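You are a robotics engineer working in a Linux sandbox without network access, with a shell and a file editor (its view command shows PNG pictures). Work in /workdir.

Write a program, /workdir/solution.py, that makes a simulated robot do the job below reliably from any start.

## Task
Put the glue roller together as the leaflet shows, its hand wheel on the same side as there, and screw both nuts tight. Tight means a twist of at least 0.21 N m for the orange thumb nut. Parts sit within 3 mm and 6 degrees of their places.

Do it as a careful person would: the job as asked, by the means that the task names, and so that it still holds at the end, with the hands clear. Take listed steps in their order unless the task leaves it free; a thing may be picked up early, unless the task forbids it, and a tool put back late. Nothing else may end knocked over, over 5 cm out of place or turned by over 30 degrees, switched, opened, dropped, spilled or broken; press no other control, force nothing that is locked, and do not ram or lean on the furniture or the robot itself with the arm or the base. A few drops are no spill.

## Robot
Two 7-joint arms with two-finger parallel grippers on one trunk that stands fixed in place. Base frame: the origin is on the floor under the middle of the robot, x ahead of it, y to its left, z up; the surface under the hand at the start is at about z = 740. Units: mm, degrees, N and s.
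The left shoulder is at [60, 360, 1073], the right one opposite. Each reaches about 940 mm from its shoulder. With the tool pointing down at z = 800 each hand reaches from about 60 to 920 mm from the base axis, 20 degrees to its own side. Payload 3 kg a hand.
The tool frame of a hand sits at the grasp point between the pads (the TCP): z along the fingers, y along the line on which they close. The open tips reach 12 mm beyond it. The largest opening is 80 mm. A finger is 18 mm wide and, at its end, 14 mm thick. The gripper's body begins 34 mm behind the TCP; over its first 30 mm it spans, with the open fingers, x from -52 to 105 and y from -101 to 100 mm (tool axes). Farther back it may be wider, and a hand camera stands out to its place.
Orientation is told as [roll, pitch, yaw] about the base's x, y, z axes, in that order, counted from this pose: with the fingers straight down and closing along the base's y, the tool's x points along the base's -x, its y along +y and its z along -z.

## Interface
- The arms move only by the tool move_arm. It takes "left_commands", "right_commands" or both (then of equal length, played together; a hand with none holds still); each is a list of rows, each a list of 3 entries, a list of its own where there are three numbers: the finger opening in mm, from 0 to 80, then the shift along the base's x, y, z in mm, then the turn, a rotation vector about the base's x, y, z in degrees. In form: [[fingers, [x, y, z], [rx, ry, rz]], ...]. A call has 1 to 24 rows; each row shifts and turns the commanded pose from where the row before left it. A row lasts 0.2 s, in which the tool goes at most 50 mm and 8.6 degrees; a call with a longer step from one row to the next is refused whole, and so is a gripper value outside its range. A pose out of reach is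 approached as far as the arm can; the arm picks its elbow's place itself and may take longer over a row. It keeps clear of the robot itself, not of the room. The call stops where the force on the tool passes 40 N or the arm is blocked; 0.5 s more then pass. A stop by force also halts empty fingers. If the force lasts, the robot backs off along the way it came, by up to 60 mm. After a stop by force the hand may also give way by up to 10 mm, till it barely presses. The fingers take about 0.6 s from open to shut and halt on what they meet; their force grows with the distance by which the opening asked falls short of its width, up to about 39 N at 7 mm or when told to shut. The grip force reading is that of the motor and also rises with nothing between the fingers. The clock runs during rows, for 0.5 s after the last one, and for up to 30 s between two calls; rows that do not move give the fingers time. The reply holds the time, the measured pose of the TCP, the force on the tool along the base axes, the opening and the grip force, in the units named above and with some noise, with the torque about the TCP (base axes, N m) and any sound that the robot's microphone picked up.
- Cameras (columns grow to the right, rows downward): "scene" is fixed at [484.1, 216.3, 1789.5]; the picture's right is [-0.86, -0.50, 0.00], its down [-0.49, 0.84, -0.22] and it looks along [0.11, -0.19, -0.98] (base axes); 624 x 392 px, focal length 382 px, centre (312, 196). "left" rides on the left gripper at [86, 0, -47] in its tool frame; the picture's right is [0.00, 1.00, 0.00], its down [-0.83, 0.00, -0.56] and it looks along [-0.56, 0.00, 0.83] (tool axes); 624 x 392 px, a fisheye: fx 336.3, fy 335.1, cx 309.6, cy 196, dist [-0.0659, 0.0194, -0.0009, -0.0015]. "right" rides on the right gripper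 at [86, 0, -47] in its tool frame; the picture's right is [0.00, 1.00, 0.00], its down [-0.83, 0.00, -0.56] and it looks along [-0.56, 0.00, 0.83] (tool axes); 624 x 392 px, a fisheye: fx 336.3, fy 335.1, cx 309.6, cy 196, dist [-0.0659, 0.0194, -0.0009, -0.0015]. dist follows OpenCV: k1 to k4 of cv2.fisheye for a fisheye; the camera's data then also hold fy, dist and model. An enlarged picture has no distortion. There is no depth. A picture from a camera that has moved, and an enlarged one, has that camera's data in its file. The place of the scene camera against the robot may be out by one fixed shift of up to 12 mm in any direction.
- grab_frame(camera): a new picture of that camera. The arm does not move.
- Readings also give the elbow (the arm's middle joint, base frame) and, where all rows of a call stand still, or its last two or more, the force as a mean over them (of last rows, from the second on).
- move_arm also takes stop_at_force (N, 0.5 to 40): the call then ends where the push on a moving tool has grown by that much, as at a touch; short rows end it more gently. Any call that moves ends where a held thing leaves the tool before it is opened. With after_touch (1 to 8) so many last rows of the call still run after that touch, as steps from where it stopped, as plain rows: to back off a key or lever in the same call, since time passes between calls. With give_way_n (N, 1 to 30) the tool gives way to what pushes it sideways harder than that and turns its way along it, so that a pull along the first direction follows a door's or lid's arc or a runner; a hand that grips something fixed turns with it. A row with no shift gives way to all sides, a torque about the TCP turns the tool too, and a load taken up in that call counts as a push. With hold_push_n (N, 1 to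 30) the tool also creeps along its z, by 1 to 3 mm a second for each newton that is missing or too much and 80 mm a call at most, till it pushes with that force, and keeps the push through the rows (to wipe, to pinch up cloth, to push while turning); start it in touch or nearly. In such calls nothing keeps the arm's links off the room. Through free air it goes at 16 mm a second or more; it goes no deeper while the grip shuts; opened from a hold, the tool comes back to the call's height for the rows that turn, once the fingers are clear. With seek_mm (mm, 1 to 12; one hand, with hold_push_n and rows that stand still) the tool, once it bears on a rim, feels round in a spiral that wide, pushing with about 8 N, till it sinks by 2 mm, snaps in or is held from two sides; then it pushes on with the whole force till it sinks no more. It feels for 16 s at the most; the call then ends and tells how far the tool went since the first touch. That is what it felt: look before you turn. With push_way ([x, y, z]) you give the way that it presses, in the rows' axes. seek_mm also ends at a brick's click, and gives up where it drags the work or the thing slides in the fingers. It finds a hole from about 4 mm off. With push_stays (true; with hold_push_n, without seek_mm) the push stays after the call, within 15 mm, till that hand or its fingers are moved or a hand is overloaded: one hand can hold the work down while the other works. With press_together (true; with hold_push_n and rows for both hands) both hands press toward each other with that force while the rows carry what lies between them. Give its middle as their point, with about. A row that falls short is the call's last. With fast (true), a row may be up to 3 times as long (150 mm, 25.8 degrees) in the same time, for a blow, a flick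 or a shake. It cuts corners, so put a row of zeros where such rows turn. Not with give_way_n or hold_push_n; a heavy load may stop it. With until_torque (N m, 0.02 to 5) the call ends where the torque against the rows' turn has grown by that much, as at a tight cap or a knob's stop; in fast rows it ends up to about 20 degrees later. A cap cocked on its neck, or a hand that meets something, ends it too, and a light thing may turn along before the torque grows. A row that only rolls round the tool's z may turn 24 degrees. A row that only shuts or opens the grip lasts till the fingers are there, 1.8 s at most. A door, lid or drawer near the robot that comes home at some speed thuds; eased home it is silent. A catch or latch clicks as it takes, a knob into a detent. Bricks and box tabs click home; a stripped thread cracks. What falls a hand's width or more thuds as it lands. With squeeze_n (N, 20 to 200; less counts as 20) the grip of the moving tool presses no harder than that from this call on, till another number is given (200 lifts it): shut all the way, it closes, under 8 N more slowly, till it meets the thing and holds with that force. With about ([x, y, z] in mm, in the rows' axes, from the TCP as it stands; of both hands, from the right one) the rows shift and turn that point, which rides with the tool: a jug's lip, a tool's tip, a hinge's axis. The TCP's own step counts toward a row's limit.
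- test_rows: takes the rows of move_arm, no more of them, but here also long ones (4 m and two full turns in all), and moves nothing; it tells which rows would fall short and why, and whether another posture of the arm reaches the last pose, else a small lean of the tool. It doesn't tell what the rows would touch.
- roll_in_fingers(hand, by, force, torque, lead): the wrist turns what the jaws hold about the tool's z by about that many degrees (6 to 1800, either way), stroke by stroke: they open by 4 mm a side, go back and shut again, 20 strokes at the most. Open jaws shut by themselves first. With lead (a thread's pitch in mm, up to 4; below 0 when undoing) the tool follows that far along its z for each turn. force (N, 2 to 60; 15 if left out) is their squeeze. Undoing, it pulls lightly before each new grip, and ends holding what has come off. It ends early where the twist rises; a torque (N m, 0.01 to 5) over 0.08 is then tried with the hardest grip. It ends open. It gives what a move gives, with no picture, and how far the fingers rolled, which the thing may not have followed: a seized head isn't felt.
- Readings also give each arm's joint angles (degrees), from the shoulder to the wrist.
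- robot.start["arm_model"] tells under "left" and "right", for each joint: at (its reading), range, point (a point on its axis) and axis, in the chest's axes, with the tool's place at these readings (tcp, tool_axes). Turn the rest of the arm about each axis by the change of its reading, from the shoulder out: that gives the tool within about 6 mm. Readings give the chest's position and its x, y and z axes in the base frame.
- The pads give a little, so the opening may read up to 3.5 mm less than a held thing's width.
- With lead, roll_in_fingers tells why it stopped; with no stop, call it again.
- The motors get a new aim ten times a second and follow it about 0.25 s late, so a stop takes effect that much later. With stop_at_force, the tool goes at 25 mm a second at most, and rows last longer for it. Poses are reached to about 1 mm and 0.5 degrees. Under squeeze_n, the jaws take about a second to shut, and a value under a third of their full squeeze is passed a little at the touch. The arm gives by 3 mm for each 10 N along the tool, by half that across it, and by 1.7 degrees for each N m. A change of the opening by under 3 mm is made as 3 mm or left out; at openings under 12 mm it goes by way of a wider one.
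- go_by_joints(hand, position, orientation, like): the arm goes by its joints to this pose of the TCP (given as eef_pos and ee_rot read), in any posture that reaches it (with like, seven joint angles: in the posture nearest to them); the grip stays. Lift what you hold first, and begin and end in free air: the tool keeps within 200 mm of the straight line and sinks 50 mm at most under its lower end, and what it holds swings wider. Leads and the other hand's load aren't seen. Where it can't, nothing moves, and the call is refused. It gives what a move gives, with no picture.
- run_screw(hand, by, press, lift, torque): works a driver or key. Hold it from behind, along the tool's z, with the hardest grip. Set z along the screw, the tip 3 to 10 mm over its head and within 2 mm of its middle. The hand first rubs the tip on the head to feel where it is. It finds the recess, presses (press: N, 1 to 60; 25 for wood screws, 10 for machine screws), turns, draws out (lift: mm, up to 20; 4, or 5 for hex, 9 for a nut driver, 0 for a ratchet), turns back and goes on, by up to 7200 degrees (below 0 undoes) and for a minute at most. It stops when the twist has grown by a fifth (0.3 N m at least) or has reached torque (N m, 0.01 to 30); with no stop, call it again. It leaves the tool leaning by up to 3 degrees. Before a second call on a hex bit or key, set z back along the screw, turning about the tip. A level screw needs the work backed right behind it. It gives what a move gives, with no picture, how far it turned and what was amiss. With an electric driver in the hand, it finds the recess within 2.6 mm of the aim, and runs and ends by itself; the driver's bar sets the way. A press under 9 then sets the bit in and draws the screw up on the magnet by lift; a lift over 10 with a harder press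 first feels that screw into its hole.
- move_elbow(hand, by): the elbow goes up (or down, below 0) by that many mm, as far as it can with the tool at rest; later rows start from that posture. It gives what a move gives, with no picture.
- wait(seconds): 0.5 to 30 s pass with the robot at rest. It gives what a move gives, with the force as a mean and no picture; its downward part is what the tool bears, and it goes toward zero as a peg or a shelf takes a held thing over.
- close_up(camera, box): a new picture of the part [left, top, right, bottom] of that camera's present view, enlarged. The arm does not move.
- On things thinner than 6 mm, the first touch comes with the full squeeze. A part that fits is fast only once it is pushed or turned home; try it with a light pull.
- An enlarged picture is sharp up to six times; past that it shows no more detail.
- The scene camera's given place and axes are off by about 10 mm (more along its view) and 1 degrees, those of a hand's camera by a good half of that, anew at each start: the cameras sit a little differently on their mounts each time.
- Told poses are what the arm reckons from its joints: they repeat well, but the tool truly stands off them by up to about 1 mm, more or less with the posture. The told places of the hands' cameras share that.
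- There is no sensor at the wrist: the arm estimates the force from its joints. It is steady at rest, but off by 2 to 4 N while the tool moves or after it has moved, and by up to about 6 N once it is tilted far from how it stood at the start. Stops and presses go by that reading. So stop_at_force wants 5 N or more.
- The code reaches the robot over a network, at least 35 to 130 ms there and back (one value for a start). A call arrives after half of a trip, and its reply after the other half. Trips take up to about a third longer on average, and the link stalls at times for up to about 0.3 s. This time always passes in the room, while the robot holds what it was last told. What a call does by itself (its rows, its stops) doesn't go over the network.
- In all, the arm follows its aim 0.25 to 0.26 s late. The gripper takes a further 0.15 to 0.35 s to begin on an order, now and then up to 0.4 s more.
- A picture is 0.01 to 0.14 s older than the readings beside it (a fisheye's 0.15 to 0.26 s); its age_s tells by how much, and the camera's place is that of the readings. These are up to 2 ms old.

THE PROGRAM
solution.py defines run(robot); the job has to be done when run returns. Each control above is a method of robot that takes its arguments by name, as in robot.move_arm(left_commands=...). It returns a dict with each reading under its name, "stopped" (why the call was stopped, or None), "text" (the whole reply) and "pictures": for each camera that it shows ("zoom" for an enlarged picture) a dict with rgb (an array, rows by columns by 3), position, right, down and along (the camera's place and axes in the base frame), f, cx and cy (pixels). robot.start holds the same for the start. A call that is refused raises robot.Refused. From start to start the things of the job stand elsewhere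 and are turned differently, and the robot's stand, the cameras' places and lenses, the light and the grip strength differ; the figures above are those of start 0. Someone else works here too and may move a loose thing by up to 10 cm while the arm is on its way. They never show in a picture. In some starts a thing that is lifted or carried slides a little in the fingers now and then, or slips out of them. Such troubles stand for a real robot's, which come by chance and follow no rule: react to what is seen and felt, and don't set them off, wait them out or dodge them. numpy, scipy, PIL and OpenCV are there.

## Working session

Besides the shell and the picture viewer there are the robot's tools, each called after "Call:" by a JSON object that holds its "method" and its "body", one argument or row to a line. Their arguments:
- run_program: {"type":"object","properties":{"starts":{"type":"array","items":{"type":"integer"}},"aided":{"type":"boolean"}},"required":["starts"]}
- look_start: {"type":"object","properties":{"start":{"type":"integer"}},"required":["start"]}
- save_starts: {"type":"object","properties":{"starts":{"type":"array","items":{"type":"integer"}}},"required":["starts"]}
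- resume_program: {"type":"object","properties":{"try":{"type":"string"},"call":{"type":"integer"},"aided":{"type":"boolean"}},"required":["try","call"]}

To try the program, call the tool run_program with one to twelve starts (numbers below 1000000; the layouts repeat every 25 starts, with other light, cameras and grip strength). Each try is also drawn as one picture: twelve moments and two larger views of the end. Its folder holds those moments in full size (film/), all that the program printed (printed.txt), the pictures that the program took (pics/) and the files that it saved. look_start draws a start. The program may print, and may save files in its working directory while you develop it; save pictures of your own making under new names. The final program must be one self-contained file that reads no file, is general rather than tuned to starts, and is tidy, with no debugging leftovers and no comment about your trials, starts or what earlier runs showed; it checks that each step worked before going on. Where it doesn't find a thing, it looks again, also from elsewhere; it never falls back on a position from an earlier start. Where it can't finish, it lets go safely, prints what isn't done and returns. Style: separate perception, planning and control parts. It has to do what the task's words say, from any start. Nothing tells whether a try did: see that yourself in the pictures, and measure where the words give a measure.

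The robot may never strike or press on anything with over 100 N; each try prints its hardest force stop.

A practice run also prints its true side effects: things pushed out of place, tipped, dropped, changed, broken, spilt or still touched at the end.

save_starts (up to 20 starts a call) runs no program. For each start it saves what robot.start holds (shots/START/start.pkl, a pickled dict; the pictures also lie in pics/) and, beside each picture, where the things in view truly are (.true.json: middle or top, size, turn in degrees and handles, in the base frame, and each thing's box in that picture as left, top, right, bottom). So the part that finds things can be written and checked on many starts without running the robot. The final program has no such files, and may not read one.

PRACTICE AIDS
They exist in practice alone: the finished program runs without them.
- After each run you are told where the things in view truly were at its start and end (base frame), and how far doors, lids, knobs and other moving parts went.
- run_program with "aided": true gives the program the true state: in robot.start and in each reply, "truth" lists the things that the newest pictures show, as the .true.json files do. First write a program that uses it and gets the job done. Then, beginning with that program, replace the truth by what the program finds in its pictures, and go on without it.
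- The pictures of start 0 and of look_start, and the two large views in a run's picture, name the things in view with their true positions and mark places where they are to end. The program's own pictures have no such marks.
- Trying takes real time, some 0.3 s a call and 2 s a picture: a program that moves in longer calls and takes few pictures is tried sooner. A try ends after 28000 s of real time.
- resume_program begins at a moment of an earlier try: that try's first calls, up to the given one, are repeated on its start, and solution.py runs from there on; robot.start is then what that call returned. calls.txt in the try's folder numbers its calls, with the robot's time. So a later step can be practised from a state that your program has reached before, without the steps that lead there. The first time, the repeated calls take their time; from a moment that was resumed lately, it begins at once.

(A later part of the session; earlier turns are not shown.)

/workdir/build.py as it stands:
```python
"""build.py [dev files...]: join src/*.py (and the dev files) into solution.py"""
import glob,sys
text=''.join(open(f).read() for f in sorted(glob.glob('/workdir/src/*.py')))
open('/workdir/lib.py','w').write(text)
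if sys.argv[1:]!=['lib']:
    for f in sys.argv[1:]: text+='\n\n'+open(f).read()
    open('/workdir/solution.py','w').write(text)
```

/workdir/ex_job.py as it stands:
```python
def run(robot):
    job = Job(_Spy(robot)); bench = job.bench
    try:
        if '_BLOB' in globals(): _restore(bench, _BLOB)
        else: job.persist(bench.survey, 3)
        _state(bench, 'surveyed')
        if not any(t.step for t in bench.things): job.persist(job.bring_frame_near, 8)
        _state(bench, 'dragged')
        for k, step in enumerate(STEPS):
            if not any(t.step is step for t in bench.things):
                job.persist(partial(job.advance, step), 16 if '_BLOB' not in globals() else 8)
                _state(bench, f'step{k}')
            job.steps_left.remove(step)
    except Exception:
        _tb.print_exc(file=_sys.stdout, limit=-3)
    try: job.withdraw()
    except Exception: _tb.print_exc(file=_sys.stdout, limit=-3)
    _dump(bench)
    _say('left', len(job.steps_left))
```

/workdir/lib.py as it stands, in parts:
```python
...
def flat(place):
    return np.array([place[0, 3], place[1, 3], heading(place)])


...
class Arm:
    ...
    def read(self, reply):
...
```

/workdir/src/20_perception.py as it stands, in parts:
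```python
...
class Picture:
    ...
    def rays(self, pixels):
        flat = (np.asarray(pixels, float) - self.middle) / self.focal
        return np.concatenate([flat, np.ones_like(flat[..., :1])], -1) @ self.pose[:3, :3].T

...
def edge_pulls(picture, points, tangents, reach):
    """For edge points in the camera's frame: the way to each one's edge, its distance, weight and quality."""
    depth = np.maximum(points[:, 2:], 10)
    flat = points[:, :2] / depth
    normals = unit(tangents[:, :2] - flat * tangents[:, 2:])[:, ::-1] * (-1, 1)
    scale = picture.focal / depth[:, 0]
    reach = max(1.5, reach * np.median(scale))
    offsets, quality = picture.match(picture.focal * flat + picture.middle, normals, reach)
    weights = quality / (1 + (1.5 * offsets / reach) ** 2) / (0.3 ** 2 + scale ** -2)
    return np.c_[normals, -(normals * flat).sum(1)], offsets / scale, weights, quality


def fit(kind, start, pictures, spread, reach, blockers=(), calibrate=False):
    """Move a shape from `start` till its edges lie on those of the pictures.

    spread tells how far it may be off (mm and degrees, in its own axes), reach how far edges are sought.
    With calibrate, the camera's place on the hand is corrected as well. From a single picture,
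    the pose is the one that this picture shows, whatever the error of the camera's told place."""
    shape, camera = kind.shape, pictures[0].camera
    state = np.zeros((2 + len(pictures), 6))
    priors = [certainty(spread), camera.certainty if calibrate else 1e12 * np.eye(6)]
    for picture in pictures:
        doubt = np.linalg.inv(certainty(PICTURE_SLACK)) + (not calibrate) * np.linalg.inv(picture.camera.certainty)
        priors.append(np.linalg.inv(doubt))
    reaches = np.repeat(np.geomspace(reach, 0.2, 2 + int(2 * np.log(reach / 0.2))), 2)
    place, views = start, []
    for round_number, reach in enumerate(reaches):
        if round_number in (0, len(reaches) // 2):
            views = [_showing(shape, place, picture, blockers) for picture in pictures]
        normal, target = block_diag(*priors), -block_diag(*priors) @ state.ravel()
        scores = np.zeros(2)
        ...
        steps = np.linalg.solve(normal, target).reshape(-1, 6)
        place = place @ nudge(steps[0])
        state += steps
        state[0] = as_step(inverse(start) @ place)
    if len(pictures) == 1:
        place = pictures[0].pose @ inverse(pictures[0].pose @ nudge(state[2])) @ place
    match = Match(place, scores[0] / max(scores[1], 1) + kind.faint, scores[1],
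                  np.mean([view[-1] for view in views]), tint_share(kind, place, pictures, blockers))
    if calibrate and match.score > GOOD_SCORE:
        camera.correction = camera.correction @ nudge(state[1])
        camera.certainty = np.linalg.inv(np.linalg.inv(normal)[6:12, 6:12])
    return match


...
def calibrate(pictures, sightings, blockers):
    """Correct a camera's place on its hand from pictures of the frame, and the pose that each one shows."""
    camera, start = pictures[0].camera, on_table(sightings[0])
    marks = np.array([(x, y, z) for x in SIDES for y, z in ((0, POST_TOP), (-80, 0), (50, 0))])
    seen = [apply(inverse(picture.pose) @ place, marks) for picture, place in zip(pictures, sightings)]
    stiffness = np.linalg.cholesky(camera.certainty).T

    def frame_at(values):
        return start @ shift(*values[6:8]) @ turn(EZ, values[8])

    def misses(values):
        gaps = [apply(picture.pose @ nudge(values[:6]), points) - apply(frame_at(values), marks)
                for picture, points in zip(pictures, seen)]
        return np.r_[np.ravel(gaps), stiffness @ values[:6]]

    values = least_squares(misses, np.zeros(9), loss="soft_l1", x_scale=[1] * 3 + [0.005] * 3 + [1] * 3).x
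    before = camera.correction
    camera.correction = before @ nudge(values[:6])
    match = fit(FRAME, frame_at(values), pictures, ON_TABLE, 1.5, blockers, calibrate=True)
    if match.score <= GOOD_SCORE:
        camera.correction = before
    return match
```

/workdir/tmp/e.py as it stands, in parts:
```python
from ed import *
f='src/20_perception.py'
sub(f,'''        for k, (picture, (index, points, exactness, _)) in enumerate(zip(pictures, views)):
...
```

```bash
cd /workdir && python3 - <<'E'
import re
p='src/20_perception.py';s=open(p).read()
s=re.sub(r'\bflat\b','slopes',s) if False else s
for a,b in [("""        flat = (np.asarray(pixels, float) - self.middle) / self.focal
        return np.concatenate([flat, np.ones_like(flat[..., :1])], -1)""","""        plane = (np.asarray(pixels, float) - self.middle) / self.focal
        return np.concatenate([plane, np.ones_like(plane[..., :1])], -1)"""),
("    flat = points[:, :2] / depth","    plane = points[:, :2] / depth"),
("- flat * tangents","- plane * tangents"),("picture.focal * flat +","picture.focal * plane +"),("(normals * flat)","(normals * plane)"),
("blockers=(), calibrate=False)","blockers=(), calibrating=False)"),("With calibrate, the","When calibrating, the"),
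("camera.certainty if calibrate else","camera.certainty if calibrating else"),("(not calibrate) * np.linalg.inv(picture.camera.certainty)","(not calibrating) * np.linalg.inv(picture.camera.certainty)"),
("if calibrate and match","if calibrating and match"),("blockers, calibrate=True)","blockers, calibrating=True)")]:
    assert s.count(a)==1,a
    s=s.replace(a,b)
open(p,'w').write(s)
E
python3 build.py && python3 tmp/lint.py | head -5; grep -n "calibrate=" *.py | grep -v -E "^(lib|solution|base)"; python3 build.py hooks.py ex_job.py
```

```text
unused def run
2616 lines
['def ways_into_the_open(arm, thing, site):', '    moves = ways_into_the_open(nearest(arms, thing.centre), thing, site)', '                    print(f"A thumb nut is tight: it bore {twist:.2f} N m.")', '                print(f"Setback: {setback}.")', '                print(f"Setback: {setback}.")', '        print(f"Giving up: {reason}.")', '        print("Not done: " + ", ".join(step.kind.name for step in job.steps_left) + ".")', '        print("The glue roller is put together and both nuts are tight.")']
```

Call:
{"method": "run_program", "body": {
  "starts": [314,315,317,318,319,320,321,416,407]
}}

```text
start 314: the program ran to its end; ended at 1415 s after 699 calls; force stops 0; side effects: none; picture: runs/049_start314/film.png
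truly, at the start (base frame, mm): glue roller frame middle [742.0, -17.0, 804.0], turned -96.0 degrees; glue trough middle [599.0, 236.0, 763.0], turned 33.0 degrees; steel glue roller middle [791.0, 256.0, 778.0], turned -94.0 degrees; rubber pressure roller middle [704.0, 275.0, 772.0], turned -94.0 degrees; bronze bottom bearing middle [739.0, -197.0, 757.0], turned -173.0 degrees; tall nylon bearing middle [814.0, -205.0, 769.0], turned 172.0 degrees; blue cap bearing middle [765.0, -366.0, 757.0], turned 118.0 degrees; bridge bar middle [714.0, -322.0, 752.0], turned -86.0 degrees; bronze bottom bearing middle [547.0, -365.0, 749.0], turned -101.0 degrees; tall nylon bearing middle [856.0, -289.0, 766.0], turned -100.0 degrees; blue cap bearing middle [819.0, -358.0, 757.0], turned -107.0 degrees; bridge bar middle [699.0, -407.0, 752.0], turned -4.0 degrees; feed table middle [592.0, -254.0, 760.0], turned 47.0 degrees; orange thumb nut middle [697.0, -269.0, 756.0], turned 158.0 degrees; orange thumb nut middle [620.0, -376.0, 756.0], turned -20.0 degrees; roller board middle [701.0, 265.0, 761.0], turned -94.0 degrees
truly, at the end (base frame, mm): glue roller frame middle [671.0, -13.0, 804.0], turned -61.0 degrees; glue trough middle [687.0, -5.0, 765.0], turned 119.0 degrees; steel glue roller middle [692.0, -16.0, 792.0], turned -61.0 degrees; rubber pressure roller middle [687.0, -5.0, 835.0], turned -61.0 degrees; bronze bottom bearing middle [652.0, 58.0, 783.0], turned 119.0 degrees; tall nylon bearing middle [651.0, 59.0, 813.0], turned 119.0 degrees; blue cap bearing middle [722.0, -68.0, 844.0], turned 119.0 degrees; bridge bar middle [652.0, 58.0, 857.0], turned -61.0 degrees; bronze bottom bearing middle [721.0, -68.0, 783.0], turned 119.0 degrees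; tall nylon bearing middle [722.0, -68.0, 813.0], turned -61.0 degrees; blue cap bearing middle [651.0, 59.0, 844.0], turned -61.0 degrees; bridge bar middle [721.0, -68.0, 857.0], turned -61.0 degrees; feed table middle [635.0, -33.0, 817.0], turned -62.0 degrees; orange thumb nut middle [670.0, 68.0, 869.0], turned -149.0 degrees; orange thumb nut middle [739.0, -58.0, 869.0], turned -25.0 degrees

start 315: the program ran to its end; ended at 1592 s after 771 calls; force stops 0; side effects: none; picture: runs/049_start315/film.png
truly, at the start (base frame, mm): glue roller frame middle [746.0, 29.0, 804.0], turned 149.0 degrees; glue trough middle [605.0, 313.0, 763.0], turned -172.0 degrees; steel glue roller middle [825.0, 274.0, 770.0], turned -81.0 degrees; rubber pressure roller middle [704.0, 309.0, 772.0], turned -93.0 degrees; bronze bottom bearing middle [684.0, -150.0, 757.0], turned -6.0 degrees; tall nylon bearing middle [796.0, -147.0, 769.0], turned -90.0 degrees; blue cap bearing middle [680.0, -326.0, 757.0], turned 174.0 degrees; bridge bar middle [547.0, -261.0, 744.0], turned 177.0 degrees; bronze bottom bearing middle [583.0, -379.0, 754.0], turned -11.0 degrees; tall nylon bearing middle [814.0, -196.0, 769.0], turned 155.0 degrees; blue cap bearing middle [849.0, -333.0, 754.0], turned -111.0 degrees; bridge bar middle [634.0, -363.0, 752.0], turned -27.0 degrees; feed table middle [620.0, -178.0, 760.0], turned -90.0 degrees; orange thumb nut middle [847.0, -269.0, 749.0], turned 174.0 degrees; orange thumb nut middle [741.0, -289.0, 756.0], turned -74.0 degrees; roller board middle [701.0, 300.0, 761.0], turned -93.0 degrees
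truly, at the end (base frame, mm): glue roller frame middle [685.0, 31.0, 804.0], turned 124.0 degrees; glue trough middle [670.0, 21.0, 765.0], turned -56.0 degrees; steel glue roller middle [663.0, 32.0, 792.0], turned 124.0 degrees; rubber pressure roller middle [670.0, 21.0, 835.0], turned -56.0 degrees; bronze bottom bearing middle [711.0, -39.0, 783.0], turned -56.0 degrees; tall nylon bearing middle [711.0, -38.0, 813.0], turned 124.0 degrees; blue cap bearing middle [710.0, -38.0, 844.0], turned 124.0 degrees; bridge bar middle [630.0, 81.0, 857.0], turned 125.0 degrees; bronze bottom bearing middle [630.0, 81.0, 783.0], turned -56.0 degrees; tall nylon bearing middle [629.0, 81.0, 813.0], turned -56.0 degrees; blue cap bearing middle [629.0, 81.0, 844.0], turned -56.0 degrees; bridge bar middle [711.0, -38.0, 857.0], turned -56.0 degrees; feed table middle [718.0, 55.0, 817.0], turned 125.0 degrees; orange thumb nut middle [612.0, 69.0, 869.0], turned 45.0 degrees; orange thumb nut middle [694.0, -50.0, 869.0], turned 158.0 degrees

start 317: the program ran to its end; ended at 1656 s after 832 calls; force stops 0; side effects: none; picture: runs/049_start317/film.png
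truly, at the start (base frame, mm): glue roller frame middle [738.0, 30.0, 804.0], turned -90.0 degrees; glue trough middle [652.0, 432.0, 763.0], turned 90.0 degrees; steel glue roller middle [875.0, 387.0, 769.0], turned 30.0 degrees; rubber pressure roller middle [718.0, 350.0, 772.0], turned -97.0 degrees; bronze bottom bearing middle [685.0, -159.0, 757.0], turned -174.0 degrees; tall nylon bearing middle [875.0, -58.0, 761.0], turned 132.0 degrees; blue cap bearing middle [850.0, -322.0, 753.0], turned -87.0 degrees; bridge bar middle [713.0, -271.0, 752.0], turned -90.0 degrees; bronze bottom bearing middle [580.0, -258.0, 757.0], turned 152.0 degrees; tall nylon bearing middle [686.0, -229.0, 769.0], turned 89.0 degrees; blue cap bearing middle [825.0, -272.0, 757.0], turned -120.0 degrees; bridge bar middle [757.0, -345.0, 752.0], turned -21.0 degrees; feed table middle [583.0, -139.0, 760.0], turned 66.0 degrees; orange thumb nut middle [855.0, -199.0, 748.0], turned 83.0 degrees; orange thumb nut middle [620.0, -340.0, 756.0], turned -90.0 degrees; roller board middle [715.0, 340.0, 761.0], turned -97.0 degrees
truly, at the end (base frame, mm): glue roller frame middle [673.0, 24.0, 804.0], turned -56.0 degrees; glue trough middle [688.0, 34.0, 765.0], turned 124.0 degrees; steel glue roller middle [695.0, 24.0, 792.0], turned -56.0 degrees; rubber pressure roller middle [688.0, 34.0, 835.0], turned -56.0 degrees; bronze bottom bearing middle [728.0, -26.0, 783.0], turned 124.0 degrees; tall nylon bearing middle [729.0, -26.0, 813.0], turned 124.0 degrees; blue cap bearing middle [729.0, -26.0, 844.0], turned -56.0 degrees; bridge bar middle [648.0, 94.0, 857.0], turned -56.0 degrees; bronze bottom bearing middle [648.0, 94.0, 783.0], turned -56.0 degrees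; tall nylon bearing middle [648.0, 95.0, 813.0], turned -56.0 degrees; blue cap bearing middle [648.0, 94.0, 844.0], turned -56.0 degrees; bridge bar middle [728.0, -25.0, 857.0], turned 124.0 degrees; feed table middle [640.0, 2.0, 817.0], turned -56.0 degrees; orange thumb nut middle [745.0, -14.0, 869.0], turned -142.0 degrees; orange thumb nut middle [665.0, 105.0, 869.0], turned 42.0 degrees; roller board middle [715.0, 340.0, 761.0], turned -97.0 degrees

start 318: the program ran to its end; ended at 1510 s after 737 calls; force stops 0; side effects: none; picture: runs/049_start318/film.png
truly, at the start (base frame, mm): glue roller frame middle [665.0, -70.0, 804.0], turned 6.0 degrees; glue trough middle [597.0, 244.0, 763.0], turned 128.0 degrees; steel glue roller middle [792.0, 251.0, 778.0], turned -97.0 degrees; rubber pressure roller middle [706.0, 275.0, 772.0], turned -97.0 degrees; bronze bottom bearing middle [809.0, -450.0, 749.0], turned 74.0 degrees; tall nylon bearing middle [842.0, -199.0, 766.0], turned 82.0 degrees; blue cap bearing middle [842.0, -270.0, 756.0], turned 51.0 degrees; bridge bar middle [668.0, -322.0, 752.0], turned 53.0 degrees; bronze bottom bearing middle [748.0, -258.0, 757.0], turned -87.0 degrees; tall nylon bearing middle [870.0, -328.0, 761.0], turned 167.0 degrees; blue cap bearing middle [799.0, -370.0, 757.0], turned -116.0 degrees; bridge bar middle [775.0, -308.0, 752.0], turned -131.0 degrees; feed table middle [620.0, -228.0, 760.0], turned -90.0 degrees; orange thumb nut middle [549.0, -304.0, 748.0], turned -177.0 degrees; orange thumb nut middle [558.0, -420.0, 748.0], turned 143.0 degrees; roller board middle [703.0, 265.0, 761.0], turned -97.0 degrees
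truly, at the end (base frame, mm): glue roller frame middle [665.0, -70.0, 804.0], turned 6.0 degrees; glue trough middle [663.0, -52.0, 765.0], turned -174.0 degrees; steel glue roller middle [675.0, -51.0, 792.0], turned 6.0 degrees; rubber pressure roller middle [662.0, -52.0, 835.0], turned 6.0 degrees; bronze bottom bearing middle [591.0, -60.0, 783.0], turned 6.0 degrees; tall nylon bearing middle [591.0, -60.0, 813.0], turned -174.0 degrees; blue cap bearing middle [735.0, -44.0, 844.0], turned -174.0 degrees; bridge bar middle [735.0, -45.0, 857.0], turned 6.0 degrees; bronze bottom bearing middle [734.0, -44.0, 783.0], turned 6.0 degrees; tall nylon bearing middle [735.0, -44.0, 813.0], turned -174.0 degrees; blue cap bearing middle [591.0, -60.0, 844.0], turned 6.0 degrees; bridge bar middle [591.0, -60.0, 857.0], turned -174.0 degrees; feed table middle [669.0, -110.0, 817.0], turned 6.0 degrees; orange thumb nut middle [732.0, -24.0, 869.0], turned 126.0 degrees; orange thumb nut middle [589.0, -40.0, 869.0], turned 102.0 degrees

start 319: the program ran to its end; ended at 1564 s after 804 calls; force stops 0; side effects: none; picture: runs/049_start319/film.png
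truly, at the start (base frame, mm): glue roller frame middle [740.0, -28.0, 804.0], turned -109.0 degrees; glue trough middle [568.0, 363.0, 763.0], turned 68.0 degrees; steel glue roller middle [864.0, 344.0, 766.0], turned -127.0 degrees; rubber pressure roller middle [700.0, 295.0, 772.0], turned -89.0 degrees; bronze bottom bearing middle [740.0, -193.0, 757.0], turned -94.0 degrees; tall nylon bearing middle [846.0, -199.0, 766.0], turned 73.0 degrees; blue cap bearing middle [848.0, -297.0, 754.0], turned -120.0 degrees; bridge bar middle [734.0, -254.0, 752.0], turned 83.0 degrees; bronze bottom bearing middle [706.0, -397.0, 757.0], turned 143.0 degrees; tall nylon bearing middle [767.0, -305.0, 769.0], turned 153.0 degrees; blue cap bearing middle [849.0, -356.0, 754.0], turned -40.0 degrees; bridge bar middle [616.0, -373.0, 752.0], turned -102.0 degrees; feed table middle [640.0, -248.0, 760.0], turned -100.0 degrees; orange thumb nut middle [713.0, -340.0, 756.0], turned -20.0 degrees; orange thumb nut middle [544.0, -302.0, 748.0], turned -79.0 degrees; roller board middle [699.0, 284.0, 761.0], turned -89.0 degrees
truly, at the end (base frame, mm): glue roller frame middle [658.0, -10.0, 804.0], turned -68.0 degrees; glue trough middle [675.0, -3.0, 765.0], turned 111.0 degrees; steel glue roller middle [680.0, -16.0, 792.0], turned -69.0 degrees; rubber pressure roller middle [675.0, -3.0, 835.0], turned -69.0 degrees; bronze bottom bearing middle [649.0, 63.0, 783.0], turned 112.0 degrees; tall nylon bearing middle [702.0, -70.0, 813.0], turned 111.0 degrees; blue cap bearing middle [649.0, 64.0, 844.0], turned -69.0 degrees; bridge bar middle [648.0, 64.0, 857.0], turned -68.0 degrees; bronze bottom bearing middle [702.0, -70.0, 783.0], turned 111.0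 degrees; tall nylon bearing middle [649.0, 64.0, 813.0], turned 111.0 degrees; blue cap bearing middle [702.0, -70.0, 844.0], turned -69.0 degrees; bridge bar middle [702.0, -70.0, 857.0], turned 112.0 degrees; feed table middle [621.0, -25.0, 817.0], turned -69.0 degrees; orange thumb nut middle [668.0, 71.0, 869.0], turned 23.0 degrees; orange thumb nut middle [720.0, -63.0, 869.0], turned 30.0 degrees

start 320: the program ran to its end; ended at 1619 s after 786 calls; force stops 0; side effects: none; picture: runs/049_start320/film.png
truly, at the start (base frame, mm): glue roller frame middle [756.0, -77.0, 804.0], turned -78.0 degrees; glue trough middle [610.0, 147.0, 763.0], turned -16.0 degrees; steel glue roller middle [789.0, 178.0, 778.0], turned -89.0 degrees; rubber pressure roller middle [701.0, 189.0, 772.0], turned -89.0 degrees; bronze bottom bearing middle [713.0, -247.0, 757.0], turned -90.0 degrees; tall nylon bearing middle [796.0, -247.0, 769.0], turned -90.0 degrees; blue cap bearing middle [562.0, -376.0, 752.0], turned 64.0 degrees; bridge bar middle [639.0, -385.0, 752.0], turned 86.0 degrees; bronze bottom bearing middle [854.0, -365.0, 753.0], turned -54.0 degrees; tall nylon bearing middle [717.0, -420.0, 769.0], turned -50.0 degrees; blue cap bearing middle [765.0, -421.0, 757.0], turned 4.0 degrees; bridge bar middle [571.0, -457.0, 748.0], turned -172.0 degrees; feed table middle [577.0, -281.0, 760.0], turned -31.0 degrees; orange thumb nut middle [822.0, -421.0, 756.0], turned -17.0 degrees; orange thumb nut middle [732.0, -314.0, 756.0], turned -25.0 degrees; roller board middle [699.0, 179.0, 761.0], turned -89.0 degrees
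truly, at the end (base frame, mm): glue roller frame middle [653.0, -72.0, 804.0], turned -91.0 degrees; glue trough middle [671.0, -73.0, 765.0], turned 89.0 degrees; steel glue roller middle [671.0, -86.0, 792.0], turned -92.0 degrees; rubber pressure roller middle [671.0, -73.0, 835.0], turned -91.0 degrees; bronze bottom bearing middle [673.0, -1.0, 783.0], turned 88.0 degrees; tall nylon bearing middle [669.0, -145.0, 813.0], turned -92.0 degrees; blue cap bearing middle [669.0, -145.0, 844.0], turned -92.0 degrees; bridge bar middle [672.0, -1.0, 857.0], turned -92.0 degrees; bronze bottom bearing middle [669.0, -145.0, 783.0], turned -91.0 degrees; tall nylon bearing middle [673.0, -1.0, 813.0], turned -91.0 degrees; blue cap bearing middle [672.0, 0.0, 844.0], turned 88.0 degrees; bridge bar middle [669.0, -145.0, 857.0], turned 89.0 degrees; feed table middle [613.0, -71.0, 817.0], turned -91.0 degrees; orange thumb nut middle [689.0, -145.0, 869.0], turned -32.0 degrees; orange thumb nut middle [693.0, -1.0, 869.0], turned -62.0 degrees; base unit drawer middle [200.0, 691.0, 739.0], slid to 0.0 (shut 0.0, open 445.0)
truly, parts that move: base unit drawer slides from 0 (shut) to 445 (open) mm: 0 at the start, 0 to 0 on the way, 0 at the end

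start 321: the program ran to its end; ended at 1545 s after 766 calls; force stops 0; side effects: none; picture: runs/049_start321/film.png
truly, at the start (base frame, mm): glue roller frame middle [770.0, 4.0, 804.0], turned -90.0 degrees; glue trough middle [575.0, 244.0, 763.0], turned 158.0 degrees; steel glue roller middle [785.0, 257.0, 778.0], turned -89.0 degrees; rubber pressure roller middle [696.0, 268.0, 772.0], turned -89.0 degrees; bronze bottom bearing middle [739.0, -210.0, 757.0], turned -106.0 degrees; tall nylon bearing middle [877.0, -124.0, 761.0], turned 28.0 degrees; blue cap bearing middle [770.0, -365.0, 757.0], turned 146.0 degrees; bridge bar middle [692.0, -378.0, 752.0], turned -84.0 degrees; bronze bottom bearing middle [619.0, -348.0, 757.0], turned 84.0 degrees; tall nylon bearing middle [796.0, -259.0, 769.0], turned -90.0 degrees; blue cap bearing middle [562.0, -410.0, 753.0], turned -90.0 degrees; bridge bar middle [872.0, -360.0, 744.0], turned 123.0 degrees; feed table middle [604.0, -236.0, 760.0], turned -12.0 degrees; orange thumb nut middle [547.0, -351.0, 748.0], turned -150.0 degrees; orange thumb nut middle [700.0, -302.0, 756.0], turned -105.0 degrees; roller board middle [695.0, 258.0, 761.0], turned -89.0 degrees
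truly, at the end (base frame, mm): glue roller frame middle [673.0, -11.0, 804.0], turned -64.0 degrees; glue trough middle [689.0, -3.0, 765.0], turned -64.0 degrees; steel glue roller middle [695.0, -15.0, 792.0], turned -63.0 degrees; rubber pressure roller middle [689.0, -3.0, 835.0], turned -63.0 degrees; bronze bottom bearing middle [657.0, 62.0, 783.0], turned -63.0 degrees; tall nylon bearing middle [722.0, -67.0, 813.0], turned 117.0 degrees; blue cap bearing middle [657.0, 62.0, 844.0], turned 116.0 degrees; bridge bar middle [657.0, 62.0, 857.0], turned -64.0 degrees; bronze bottom bearing middle [722.0, -67.0, 783.0], turned -63.0 degrees; tall nylon bearing middle [657.0, 62.0, 813.0], turned -63.0 degrees; blue cap bearing middle [722.0, -67.0, 844.0], turned 117.0 degrees; bridge bar middle [722.0, -67.0, 857.0], turned 117.0 degrees; feed table middle [637.0, -29.0, 817.0], turned -64.0 degrees; orange thumb nut middle [740.0, -58.0, 869.0], turned -17.0 degrees; orange thumb nut middle [675.0, 71.0, 869.0], turned 40.0 degrees

start 416: the program ran to its end; ended at 1664 s after 825 calls; force stops 0; side effects: none; picture: runs/049_start416/film.png
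truly, at the start (base frame, mm): glue roller frame middle [774.0, -20.0, 804.0], turned -110.0 degrees; glue trough middle [567.0, 293.0, 762.0], turned 118.0 degrees; steel glue roller middle [798.0, 247.0, 778.0], turned -90.0 degrees; rubber pressure roller middle [710.0, 260.0, 772.0], turned -90.0 degrees; bronze bottom bearing middle [700.0, -228.0, 757.0], turned -87.0 degrees; tall nylon bearing middle [835.0, -187.0, 769.0], turned -129.0 degrees; blue cap bearing middle [796.0, -321.0, 757.0], turned -90.0 degrees; bridge bar middle [543.0, -312.0, 744.0], turned 60.0 degrees; bronze bottom bearing middle [854.0, -318.0, 753.0], turned 144.0 degrees; tall nylon bearing middle [829.0, -255.0, 769.0], turned -24.0 degrees; blue cap bearing middle [624.0, -342.0, 757.0], turned -147.0 degrees; bridge bar middle [713.0, -383.0, 752.0], turned -90.0 degrees; feed table middle [570.0, -194.0, 759.0], turned -41.0 degrees; orange thumb nut middle [643.0, -413.0, 756.0], turned 118.0 degrees; orange thumb nut middle [862.0, -374.0, 748.0], turned 52.0 degrees; roller board middle [708.0, 250.0, 761.0], turned -90.0 degrees
truly, at the end (base frame, mm): glue roller frame middle [649.0, -12.0, 804.0], turned -89.0 degrees; glue trough middle [667.0, -12.0, 765.0], turned -90.0 degrees; steel glue roller middle [667.0, -25.0, 792.0], turned -89.0 degrees; rubber pressure roller middle [667.0, -11.0, 835.0], turned -89.0 degrees; bronze bottom bearing middle [666.0, 60.0, 783.0], turned 91.0 degrees; tall nylon bearing middle [668.0, -84.0, 813.0], turned -89.0 degrees; blue cap bearing middle [668.0, -84.0, 844.0], turned 91.0 degrees; bridge bar middle [668.0, -84.0, 857.0], turned 91.0 degrees; bronze bottom bearing middle [669.0, -84.0, 783.0], turned -89.0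 degrees; tall nylon bearing middle [666.0, 60.0, 813.0], turned -89.0 degrees; blue cap bearing middle [666.0, 61.0, 844.0], turned 91.0 degrees; bridge bar middle [666.0, 60.0, 857.0], turned -90.0 degrees; feed table middle [609.0, -12.0, 817.0], turned -89.0 degrees; orange thumb nut middle [687.0, 60.0, 869.0], turned 100.0 degrees; orange thumb nut middle [689.0, -84.0, 869.0], turned -170.0 degrees

start 407: the program ran to its end; ended at 1595 s after 792 calls; force stops 0; side effects: none; picture: runs/049_start407/film.png
truly, at the start (base frame, mm): glue roller frame middle [759.0, 0.0, 804.0], turned -160.0 degrees; glue trough middle [580.0, 327.0, 763.0], turned -73.0 degrees; steel glue roller middle [865.0, 338.0, 769.0], turned 23.0 degrees; rubber pressure roller middle [709.0, 314.0, 772.0], turned -89.0 degrees; bronze bottom bearing middle [700.0, -202.0, 757.0], turned -80.0 degrees; tall nylon bearing middle [766.0, -149.0, 769.0], turned 32.0 degrees; blue cap bearing middle [780.0, -287.0, 757.0], turned -67.0 degrees; bridge bar middle [865.0, -223.0, 744.0], turned 30.0 degrees; bronze bottom bearing middle [540.0, -236.0, 749.0], turned -15.0 degrees; tall nylon bearing middle [796.0, -209.0, 769.0], turned -90.0 degrees; blue cap bearing middle [708.0, -268.0, 757.0], turned 35.0 degrees; bridge bar middle [673.0, -335.0, 752.0], turned -148.0 degrees; feed table middle [620.0, -178.0, 760.0], turned -90.0 degrees; orange thumb nut middle [551.0, -311.0, 748.0], turned 128.0 degrees; orange thumb nut middle [570.0, -369.0, 749.0], turned 51.0 degrees; bearing board middle [708.0, -240.0, 744.0], turned -90.0 degrees
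truly, at the end (base frame, mm): glue roller frame middle [680.0, 22.0, 804.0], turned 133.0 degrees; glue trough middle [668.0, 10.0, 765.0], turned -47.0 degrees; steel glue roller middle [658.0, 19.0, 792.0], turned 133.0 degrees; rubber pressure roller middle [668.0, 10.0, 835.0], turned -47.0 degrees; bronze bottom bearing middle [717.0, -43.0, 783.0], turned -47.0 degrees; tall nylon bearing middle [717.0, -43.0, 813.0], turned -47.0 degrees; blue cap bearing middle [618.0, 63.0, 844.0], turned -47.0 degrees; bridge bar middle [619.0, 62.0, 857.0], turned -47.0 degrees; bronze bottom bearing middle [618.0, 62.0, 783.0], turned -47.0 degrees; tall nylon bearing middle [618.0, 63.0, 813.0], turned -47.0 degrees; blue cap bearing middle [717.0, -43.0, 844.0], turned -47.0 degrees; bridge bar middle [716.0, -43.0, 857.0], turned -47.0 degrees; feed table middle [710.0, 49.0, 817.0], turned 133.0 degrees; orange thumb nut middle [701.0, -57.0, 869.0], turned 79.0 degrees; orange thumb nut middle [603.0, 49.0, 869.0], turned -104.0 degrees
```

```bash
cd /workdir && python3 summ.py 049 | cut -c1-1200; cat summ.py
```

```text
049_start314 calls 699 real 1500 step13 rss 302 | drag ; drag ; T0.72 ; T0.61 ; left 0 | low 
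049_start315 calls 771 real 1614 step13 rss 295 | drag ; drag ; 570:!the thumb nut is not where it was. ; T0.66 ; 661:down(thumb nut) ; T0.51 ; left 0 | low thumb nut p128:0.02
049_start317 calls 832 real 1843 step13 rss 306 | drag ; drag ; 244:STOPPED move_arm stopped in row 4 (right hand): the held thing left the tool; the commanded pose is now the me ; 244:!the bronze bearing did not come up. ; 415:down(nylon bearing) ; 596:STOPPED move_arm stopped in row 12 (right hand): the held thing left the tool; the commanded pose is now the m ; 596:!the right arm was stopped on its way: stopped in row 12 (right hand): the held thing left the tool; the commanded pose is now the measured one. ; T0.65 ; 725:down(thumb nut) ; T0.57 ; left 0 | low feed table p169:0.20
049_start318 calls 737 real 1624 step13 rss 354 | 278:STOPPED move_arm stopped in row 7 (right hand): the held thing left the tool; the commanded pose is now the me ; 278:!the right arm was stopped on its way: stopped in row 7 (right hand): the held thing left the tool; the commanded pose is now the measured one. ; T0.76 ; T0.48 ; left 0 | low frame p77:0.54
049_start319 calls 804 real 1625 step13 rss 308 | drag ; drag ; 273:!the bronze bearing is not where it was. ; 399:down(nylon bearing) ; 527:down(blue cap) ; 679:lineup6(thumb nut) ; T0.71 ; T0.70 ; left 0 | low bronze bearing p79:0.01 frame p90:0.52
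049_start320 calls 786 real 1767 step13 rss 344 | drag ; drag ; drag ; 254:lineup5(glue trough) ; 296:!the fingers did not close on the bronze bearing. ; 531:down(blue cap) ; T0.60 ; T0.78 ; left 0 | low frame p75:0.51,p158:0.52
049_start321 calls 766 real 1706 step13 rss 300 | drag ; drag ; 371:down(nylon bearing) ; 525:!the bridge bar is not where it was. ; 619:lineup6(bridge bar) ; T0.49 ; T0.46 ; left 0 | low frame p70:0.54,p82:0.54,p148:0.53
049_start407 calls 792 real 1824 step13 rss 341 | drag ; drag ; drag ; 481:stuck blue cap 6.9/11.3 ; rake ; T0.57 ; 683:down(thumb nut) ; T0.56 ; left 0 | low frame p156:0.54
049_start416 calls 825 real 1739 step13 rss 310 | drag ; drag ; drag ; 267:stuck glue trough 1.8/8.2 ; 268:STOPPED move_arm stopped in row 3 (left hand): it sank and bears again, or is held from two sides; the command ; 268:TEXT the left tool went since the first touch: [-2.2, 1.2, 0.3] ; 268:seek -0.1 ; 331:down(bronze bearing) ; T0.64 ; 714:down(thumb nut) ; T0.55 ; left 0 | low frame p162:0.52
"""summ.py RUN : short account of each try of a run"""
import sys,glob,re
for d in sorted(glob.glob(f'/workdir/runs/{sys.argv[1]}*'),key=lambda d:int(d.split('start')[-1])):
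    L=open(d+'/log.txt').read().split('\n');out=[];n=0;low={};last='';step='survey'
    for l in L:
        m=re.match(r'\[(\d+) (\d+)s r(\d+)\] +(.*)',l);t=m.group(4) if m else l.strip()
        if m: call,real=m.group(1),m.group(3)
        if t.startswith('STATE'): step=t[6:]
        if t.startswith('take ') and '->' not in t: last=t.split(' [')[0][5:]
        if t.startswith('misfit'): n+=1
        if t.startswith('line_up'):
            if n>4: out.append(f'{call}:lineup{n}({last})')
            n=0
        if b:=re.match(r'best (.*?) p\[(\d+)\] ([\d.]+)',t):
            if float(b.group(3))<0.55: low.setdefault(b.group(1),[]).append(f'p{b.group(2)}:{b.group(3)}')
        if b:=re.match(r'lower -> ([\d.]+) left ([-\d.]+)',t):
            if float(b.group(2))>1.7 and last!='thumb nut': out.append(f'{call}:stuck {last} {b.group(2)}/{b.group(1)}')
        if t.startswith('put_down') and '->' not in t: out.append(f'{call}:down({last})')
        if t.startswith('drag ->'): out.append('drag')
        if t.startswith('inspect') and 'False' in t: out.append(f'{call}:UNSEATED {last}')
        if t.startswith('tighten'): out.append('T'+t[11:])
        if t.startswith('feel_for_seat'): out.append(f'{call}:seek {t[17:21]}')
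        if t.startswith('TRUTH') and out and ':SAB' in ''.join(out[-2:]): out.append('@'+t.split('in frame ')[1].split(' [')[0])
        if t.startswith('SAB'): out.append(f'{call}:{t}')
        if t.startswith('slide'): out.append(t.split()[-1])
        if t.startswith('UNWIND'): out.append('unwind')
        if t.startswith('Setback'): out.append(f'{call}:!{t[9:]}')
        if 'Error' in t or 'Hopeless:' in t: out.append('!!'+t)
        if t.startswith('TEXT') or t.startswith('STOPPED') and 'touch' not in t and 'twist' not in t: out.append(f'{call}:{t[:110]}')
        if re.match(r'left \d',t): out.append(t)
    print(d.split('/')[-1],f'calls {call} real {real}',step,'|',' ; '.join(out),'| low',' '.join(f"{k} {','.join(v[:4])}" for k,v in low.items()))
```

View /workdir/runs/049_start407/film.png

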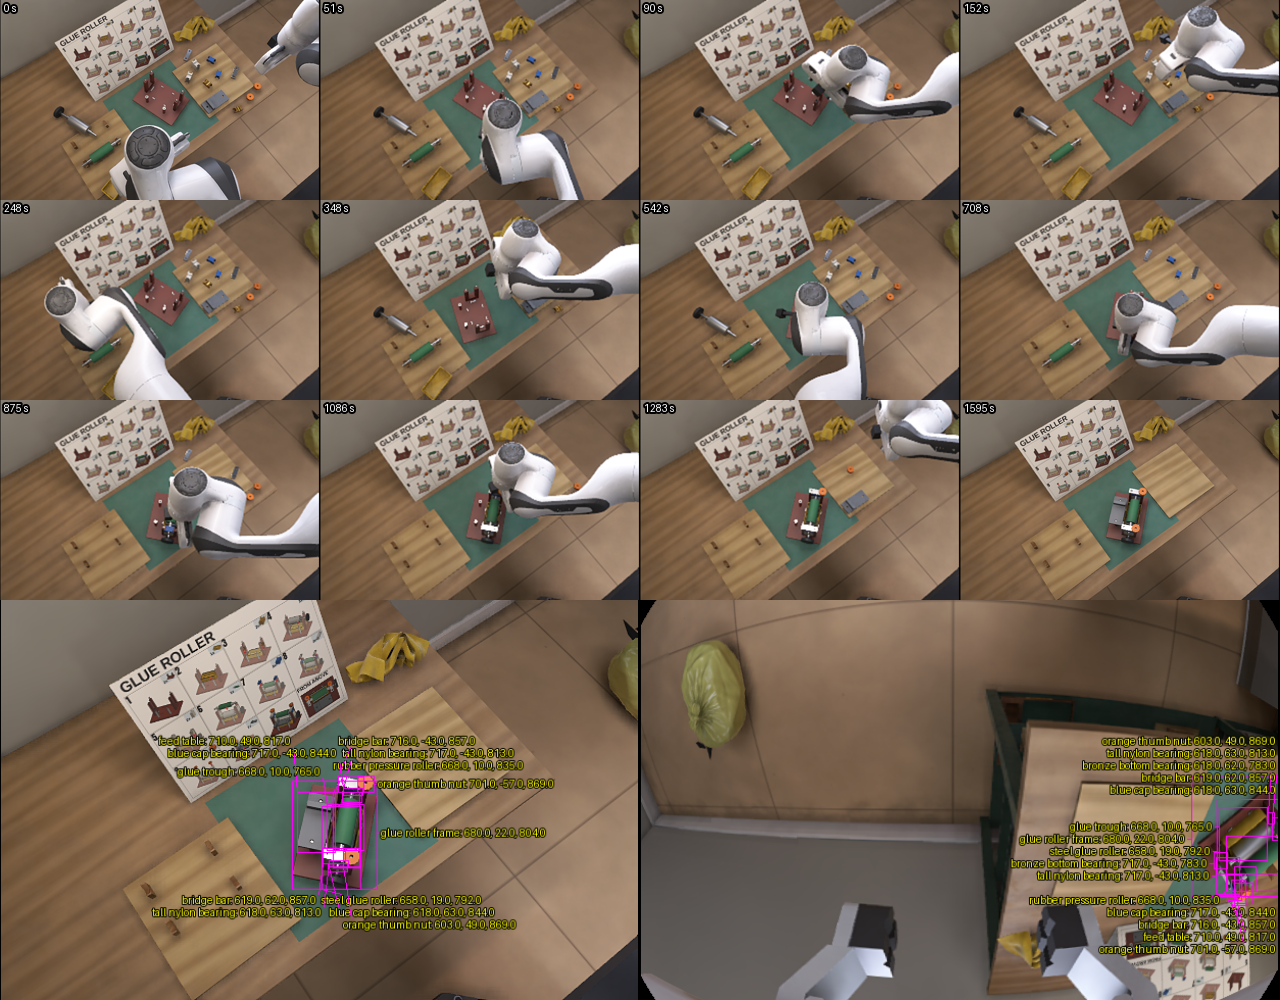

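```bash
cd /workdir && python3 build.py && cp solution.py tmp/clean_050.py && python3 tmp/lint.py | head -3 && grep -c "" solution.py && awk -F'[][ ]+' '$2>=285 && $2<=300' runs/049_start320/log.txt | cut -c1-220; awk -F'[][ ]+' '$2>=465 && $2<=500' runs/049_start407/log.txt | cut -c1-220
```

```text
unused def run
2616 lines
['def ways_into_the_open(arm, thing, site):', '    moves = ways_into_the_open(nearest(arms, thing.centre), thing, site)', '                    print(f"A thumb nut is tight: it bore {twist:.2f} N m.")', '                print(f"Setback: {setback}.")', '                print(f"Setback: {setback}.")', '        print(f"Giving up: {reason}.")', '        print("Not done: " + ", ".join(step.kind.name for step in job.steps_left) + ".")', '        print("The glue roller is put together and both nuts are tight.")']
2615
[286 483s r540] lower -> 43.5 left 0.0 F[-0.8 -1.1 -0.9]
[291 492s r547]   best frame p[84] 0.71 seen 0.35 tint 0.36 [671.2 -73.7 739.8] [ -0.   -0.1 -91.3] n1 moved [ 0.4  0.1 -0.2] [-0.  -0.1 -0.2]
[291 492s r548]   best bronze bearing p[84] 0.84 seen 0.77 tint 0.97 [673.2  -2.  783. ] [ -0.2   0.2 -90.8] n18 moved [0.4 0.4 0.3] [-0.1  0.3  0.5]
[291 492s r548] inspect -> bronze bearing True 0.84
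[291 492s r548] STATE step1 rss 301
[291 492s r553] take bronze bearing [ 854.  -366.1  752.7] right w28 tcp[ 7.5  0.  13.6] lean 12 open 46 cost 5.0+0.7
[296 508s r563]   best bronze bearing p[85] 0.78 seen 0.97 tint 0.93 [ 853.9 -365.8  752.6] [ -0.1 -29.4 126. ] n1 moved [ 0.3 -0.1 -0.2] [-0.2 -0.5  0.1]
[467 794s r809]   best blue cap p[113] 0.75 seen 0.86 tint 0.97 [ 708.8 -267.6  797. ] [   0.2   -0.2 -144.9] n1 moved [-0.5 -0.3  0.3] [0.3 0.1 0. ]
[467 794s r809] pick_up -> gap 18.2 F[-1.  -0.5  0.1] M[ 0.1 -0.1 -0.1] tcp[ 0.4  8.9 13.5] [ -8.   -8.1 -89.8] x[-0.8 -0.6  0. ]
[471 800s r815]   best blue cap p[114] 0.70 seen 0.92 tint 1.00 [718.  -41.7 903.9] [  0.1   0.3 133.6] n1 moved [-0.   0.1 -0. ] [0.3 0.  0. ]
[471 800s r816]   best frame p[114] 0.73 seen 0.42 tint 1.00 [667.8  10.2 739.9] [  0.   -0.1 133.6] n1 moved [-0.1  1.2 -0.1] [ 0.  -0.1  0.4]
[471 800s r816] misfit -> [ -0.5  -0.4 -39.5] [ 0.1  0.4 -0.1]
[475 805s r821]   best blue cap p[115] 0.71 seen 0.86 tint 1.00 [717.2 -41.7 864.4] [  0.   -0.1 133.1] n1 moved [ 0.  -0.2 -0.2] [-0.3  0.  -0. ]
[475 805s r821]   best frame p[115] 0.63 seen 0.40 tint 1.00 [668.4  11.  739.9] [  0.1  -0.1 133.4] n1 moved [ 0.1 -1.  -0.1] [ 0.1 -0.1 -0.2]
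[475 805s r821] misfit -> [ 1.   0.5 -0.2] [ 0.2 -0.3  0.3]
[479 808s r825]   best blue cap p[116] 0.70 seen 0.90 tint 0.97 [718.6 -41.5 864.5] [ -0.4  -0.2 133.6] n1 moved [ 0.  -0.2 -0.2] [-0.3  0.  -0. ]
[479 808s r825]   best frame p[116] 0.65 seen 0.39 tint 1.00 [668.5  10.9 739.8] [  0.1  -0.  133.4] n1 moved [-0.1 -0.  -0.2] [ 0.1 -0.  -0. ]
[479 808s r825] misfit -> [-0.3  0.2 -0.3] [-0.2  0.  -0.3]
[479 808s r825] line_up -> blue cap lean 10 fall 10.0 open 29 cost 2.2 depth 11.3
[480 811s r828] STOPPED move_arm stopped in row 8 (right hand): touch
[481 812s r831] STOPPED move_arm stopped in row 4 (right hand): touch
[481 812s r831] lower -> 11.3 left 6.9 F[-0.4  0.1  0.8]
[486 816s r835]   best blue cap p[117] 0.70 seen 0.92 tint 1.00 [718.  -41.4 903.6] [  0.2  -0.2 133.5] n1 moved [ 0.   0.  -0.1] [0.3 0.  0. ]
[486 816s r836]   best frame p[117] 0.74 seen 0.42 tint 1.00 [667.6  10.7 739.9] [  0.   -0.1 133.5] n1 moved [ 0.4  0.9 -0.1] [ 0.  -0.1  0.2]
[486 816s r836] misfit -> [ -0.8  -0.2 -39.2] [-0.2 -0.1 -0. ]
[490 821s r841]   best blue cap p[118] 0.71 seen 0.83 tint 1.00 [717.7 -41.8 864.5] [ -0.   -0.2 133.6] n1 moved [ 0.1 -0.1 -0.1] [0.1 0.1 0.1]
[490 821s r841]   best frame p[118] 0.66 seen 0.39 tint 1.00 [668.2  11.1 739.8] [  0.   -0.1 133.4] n1 moved [-0.1 -0.7 -0.2] [ 0.  -0.1 -0.2]
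[490 821s r841] misfit -> [ 0.1  0.6 -0.3] [-0.2 -0.  -0.2]
[490 821s r841] line_up -> blue cap lean 10 fall 10.0 open 29 cost 2.2 depth 11.3
[493 825s r844] lower -> 11.3 left -0.2 F[-1.2  1.2  0.5]
[499 832s r850]   best frame p[119] 0.71 seen 0.33 tint 0.89 [667.9  11.3 739.6] [  0.1  -0.2 133.3] n1 moved [ 0.3  0.1 -0.4] [ 0.1 -0.2 -0. ]
[499 832s r851]   best blue cap p[119] 0.85 seen 0.89 tint 0.96 [717.8 -41.8 843.6] [ -0.4  -0.5 132.8] n6 moved [-0.5  0.2  0.7] [-0.5 -0.3 -0.5]
[499 832s r851] inspect -> blue cap True 0.85
[499 832s r851] STATE step7 rss 301
[499 832s r851] take blue cap [ 780.7 -286.1  756.6] right w19 tcp[ 0.  -8.4 13.4] lean 10 open 37 cost 1.4+0.7
```

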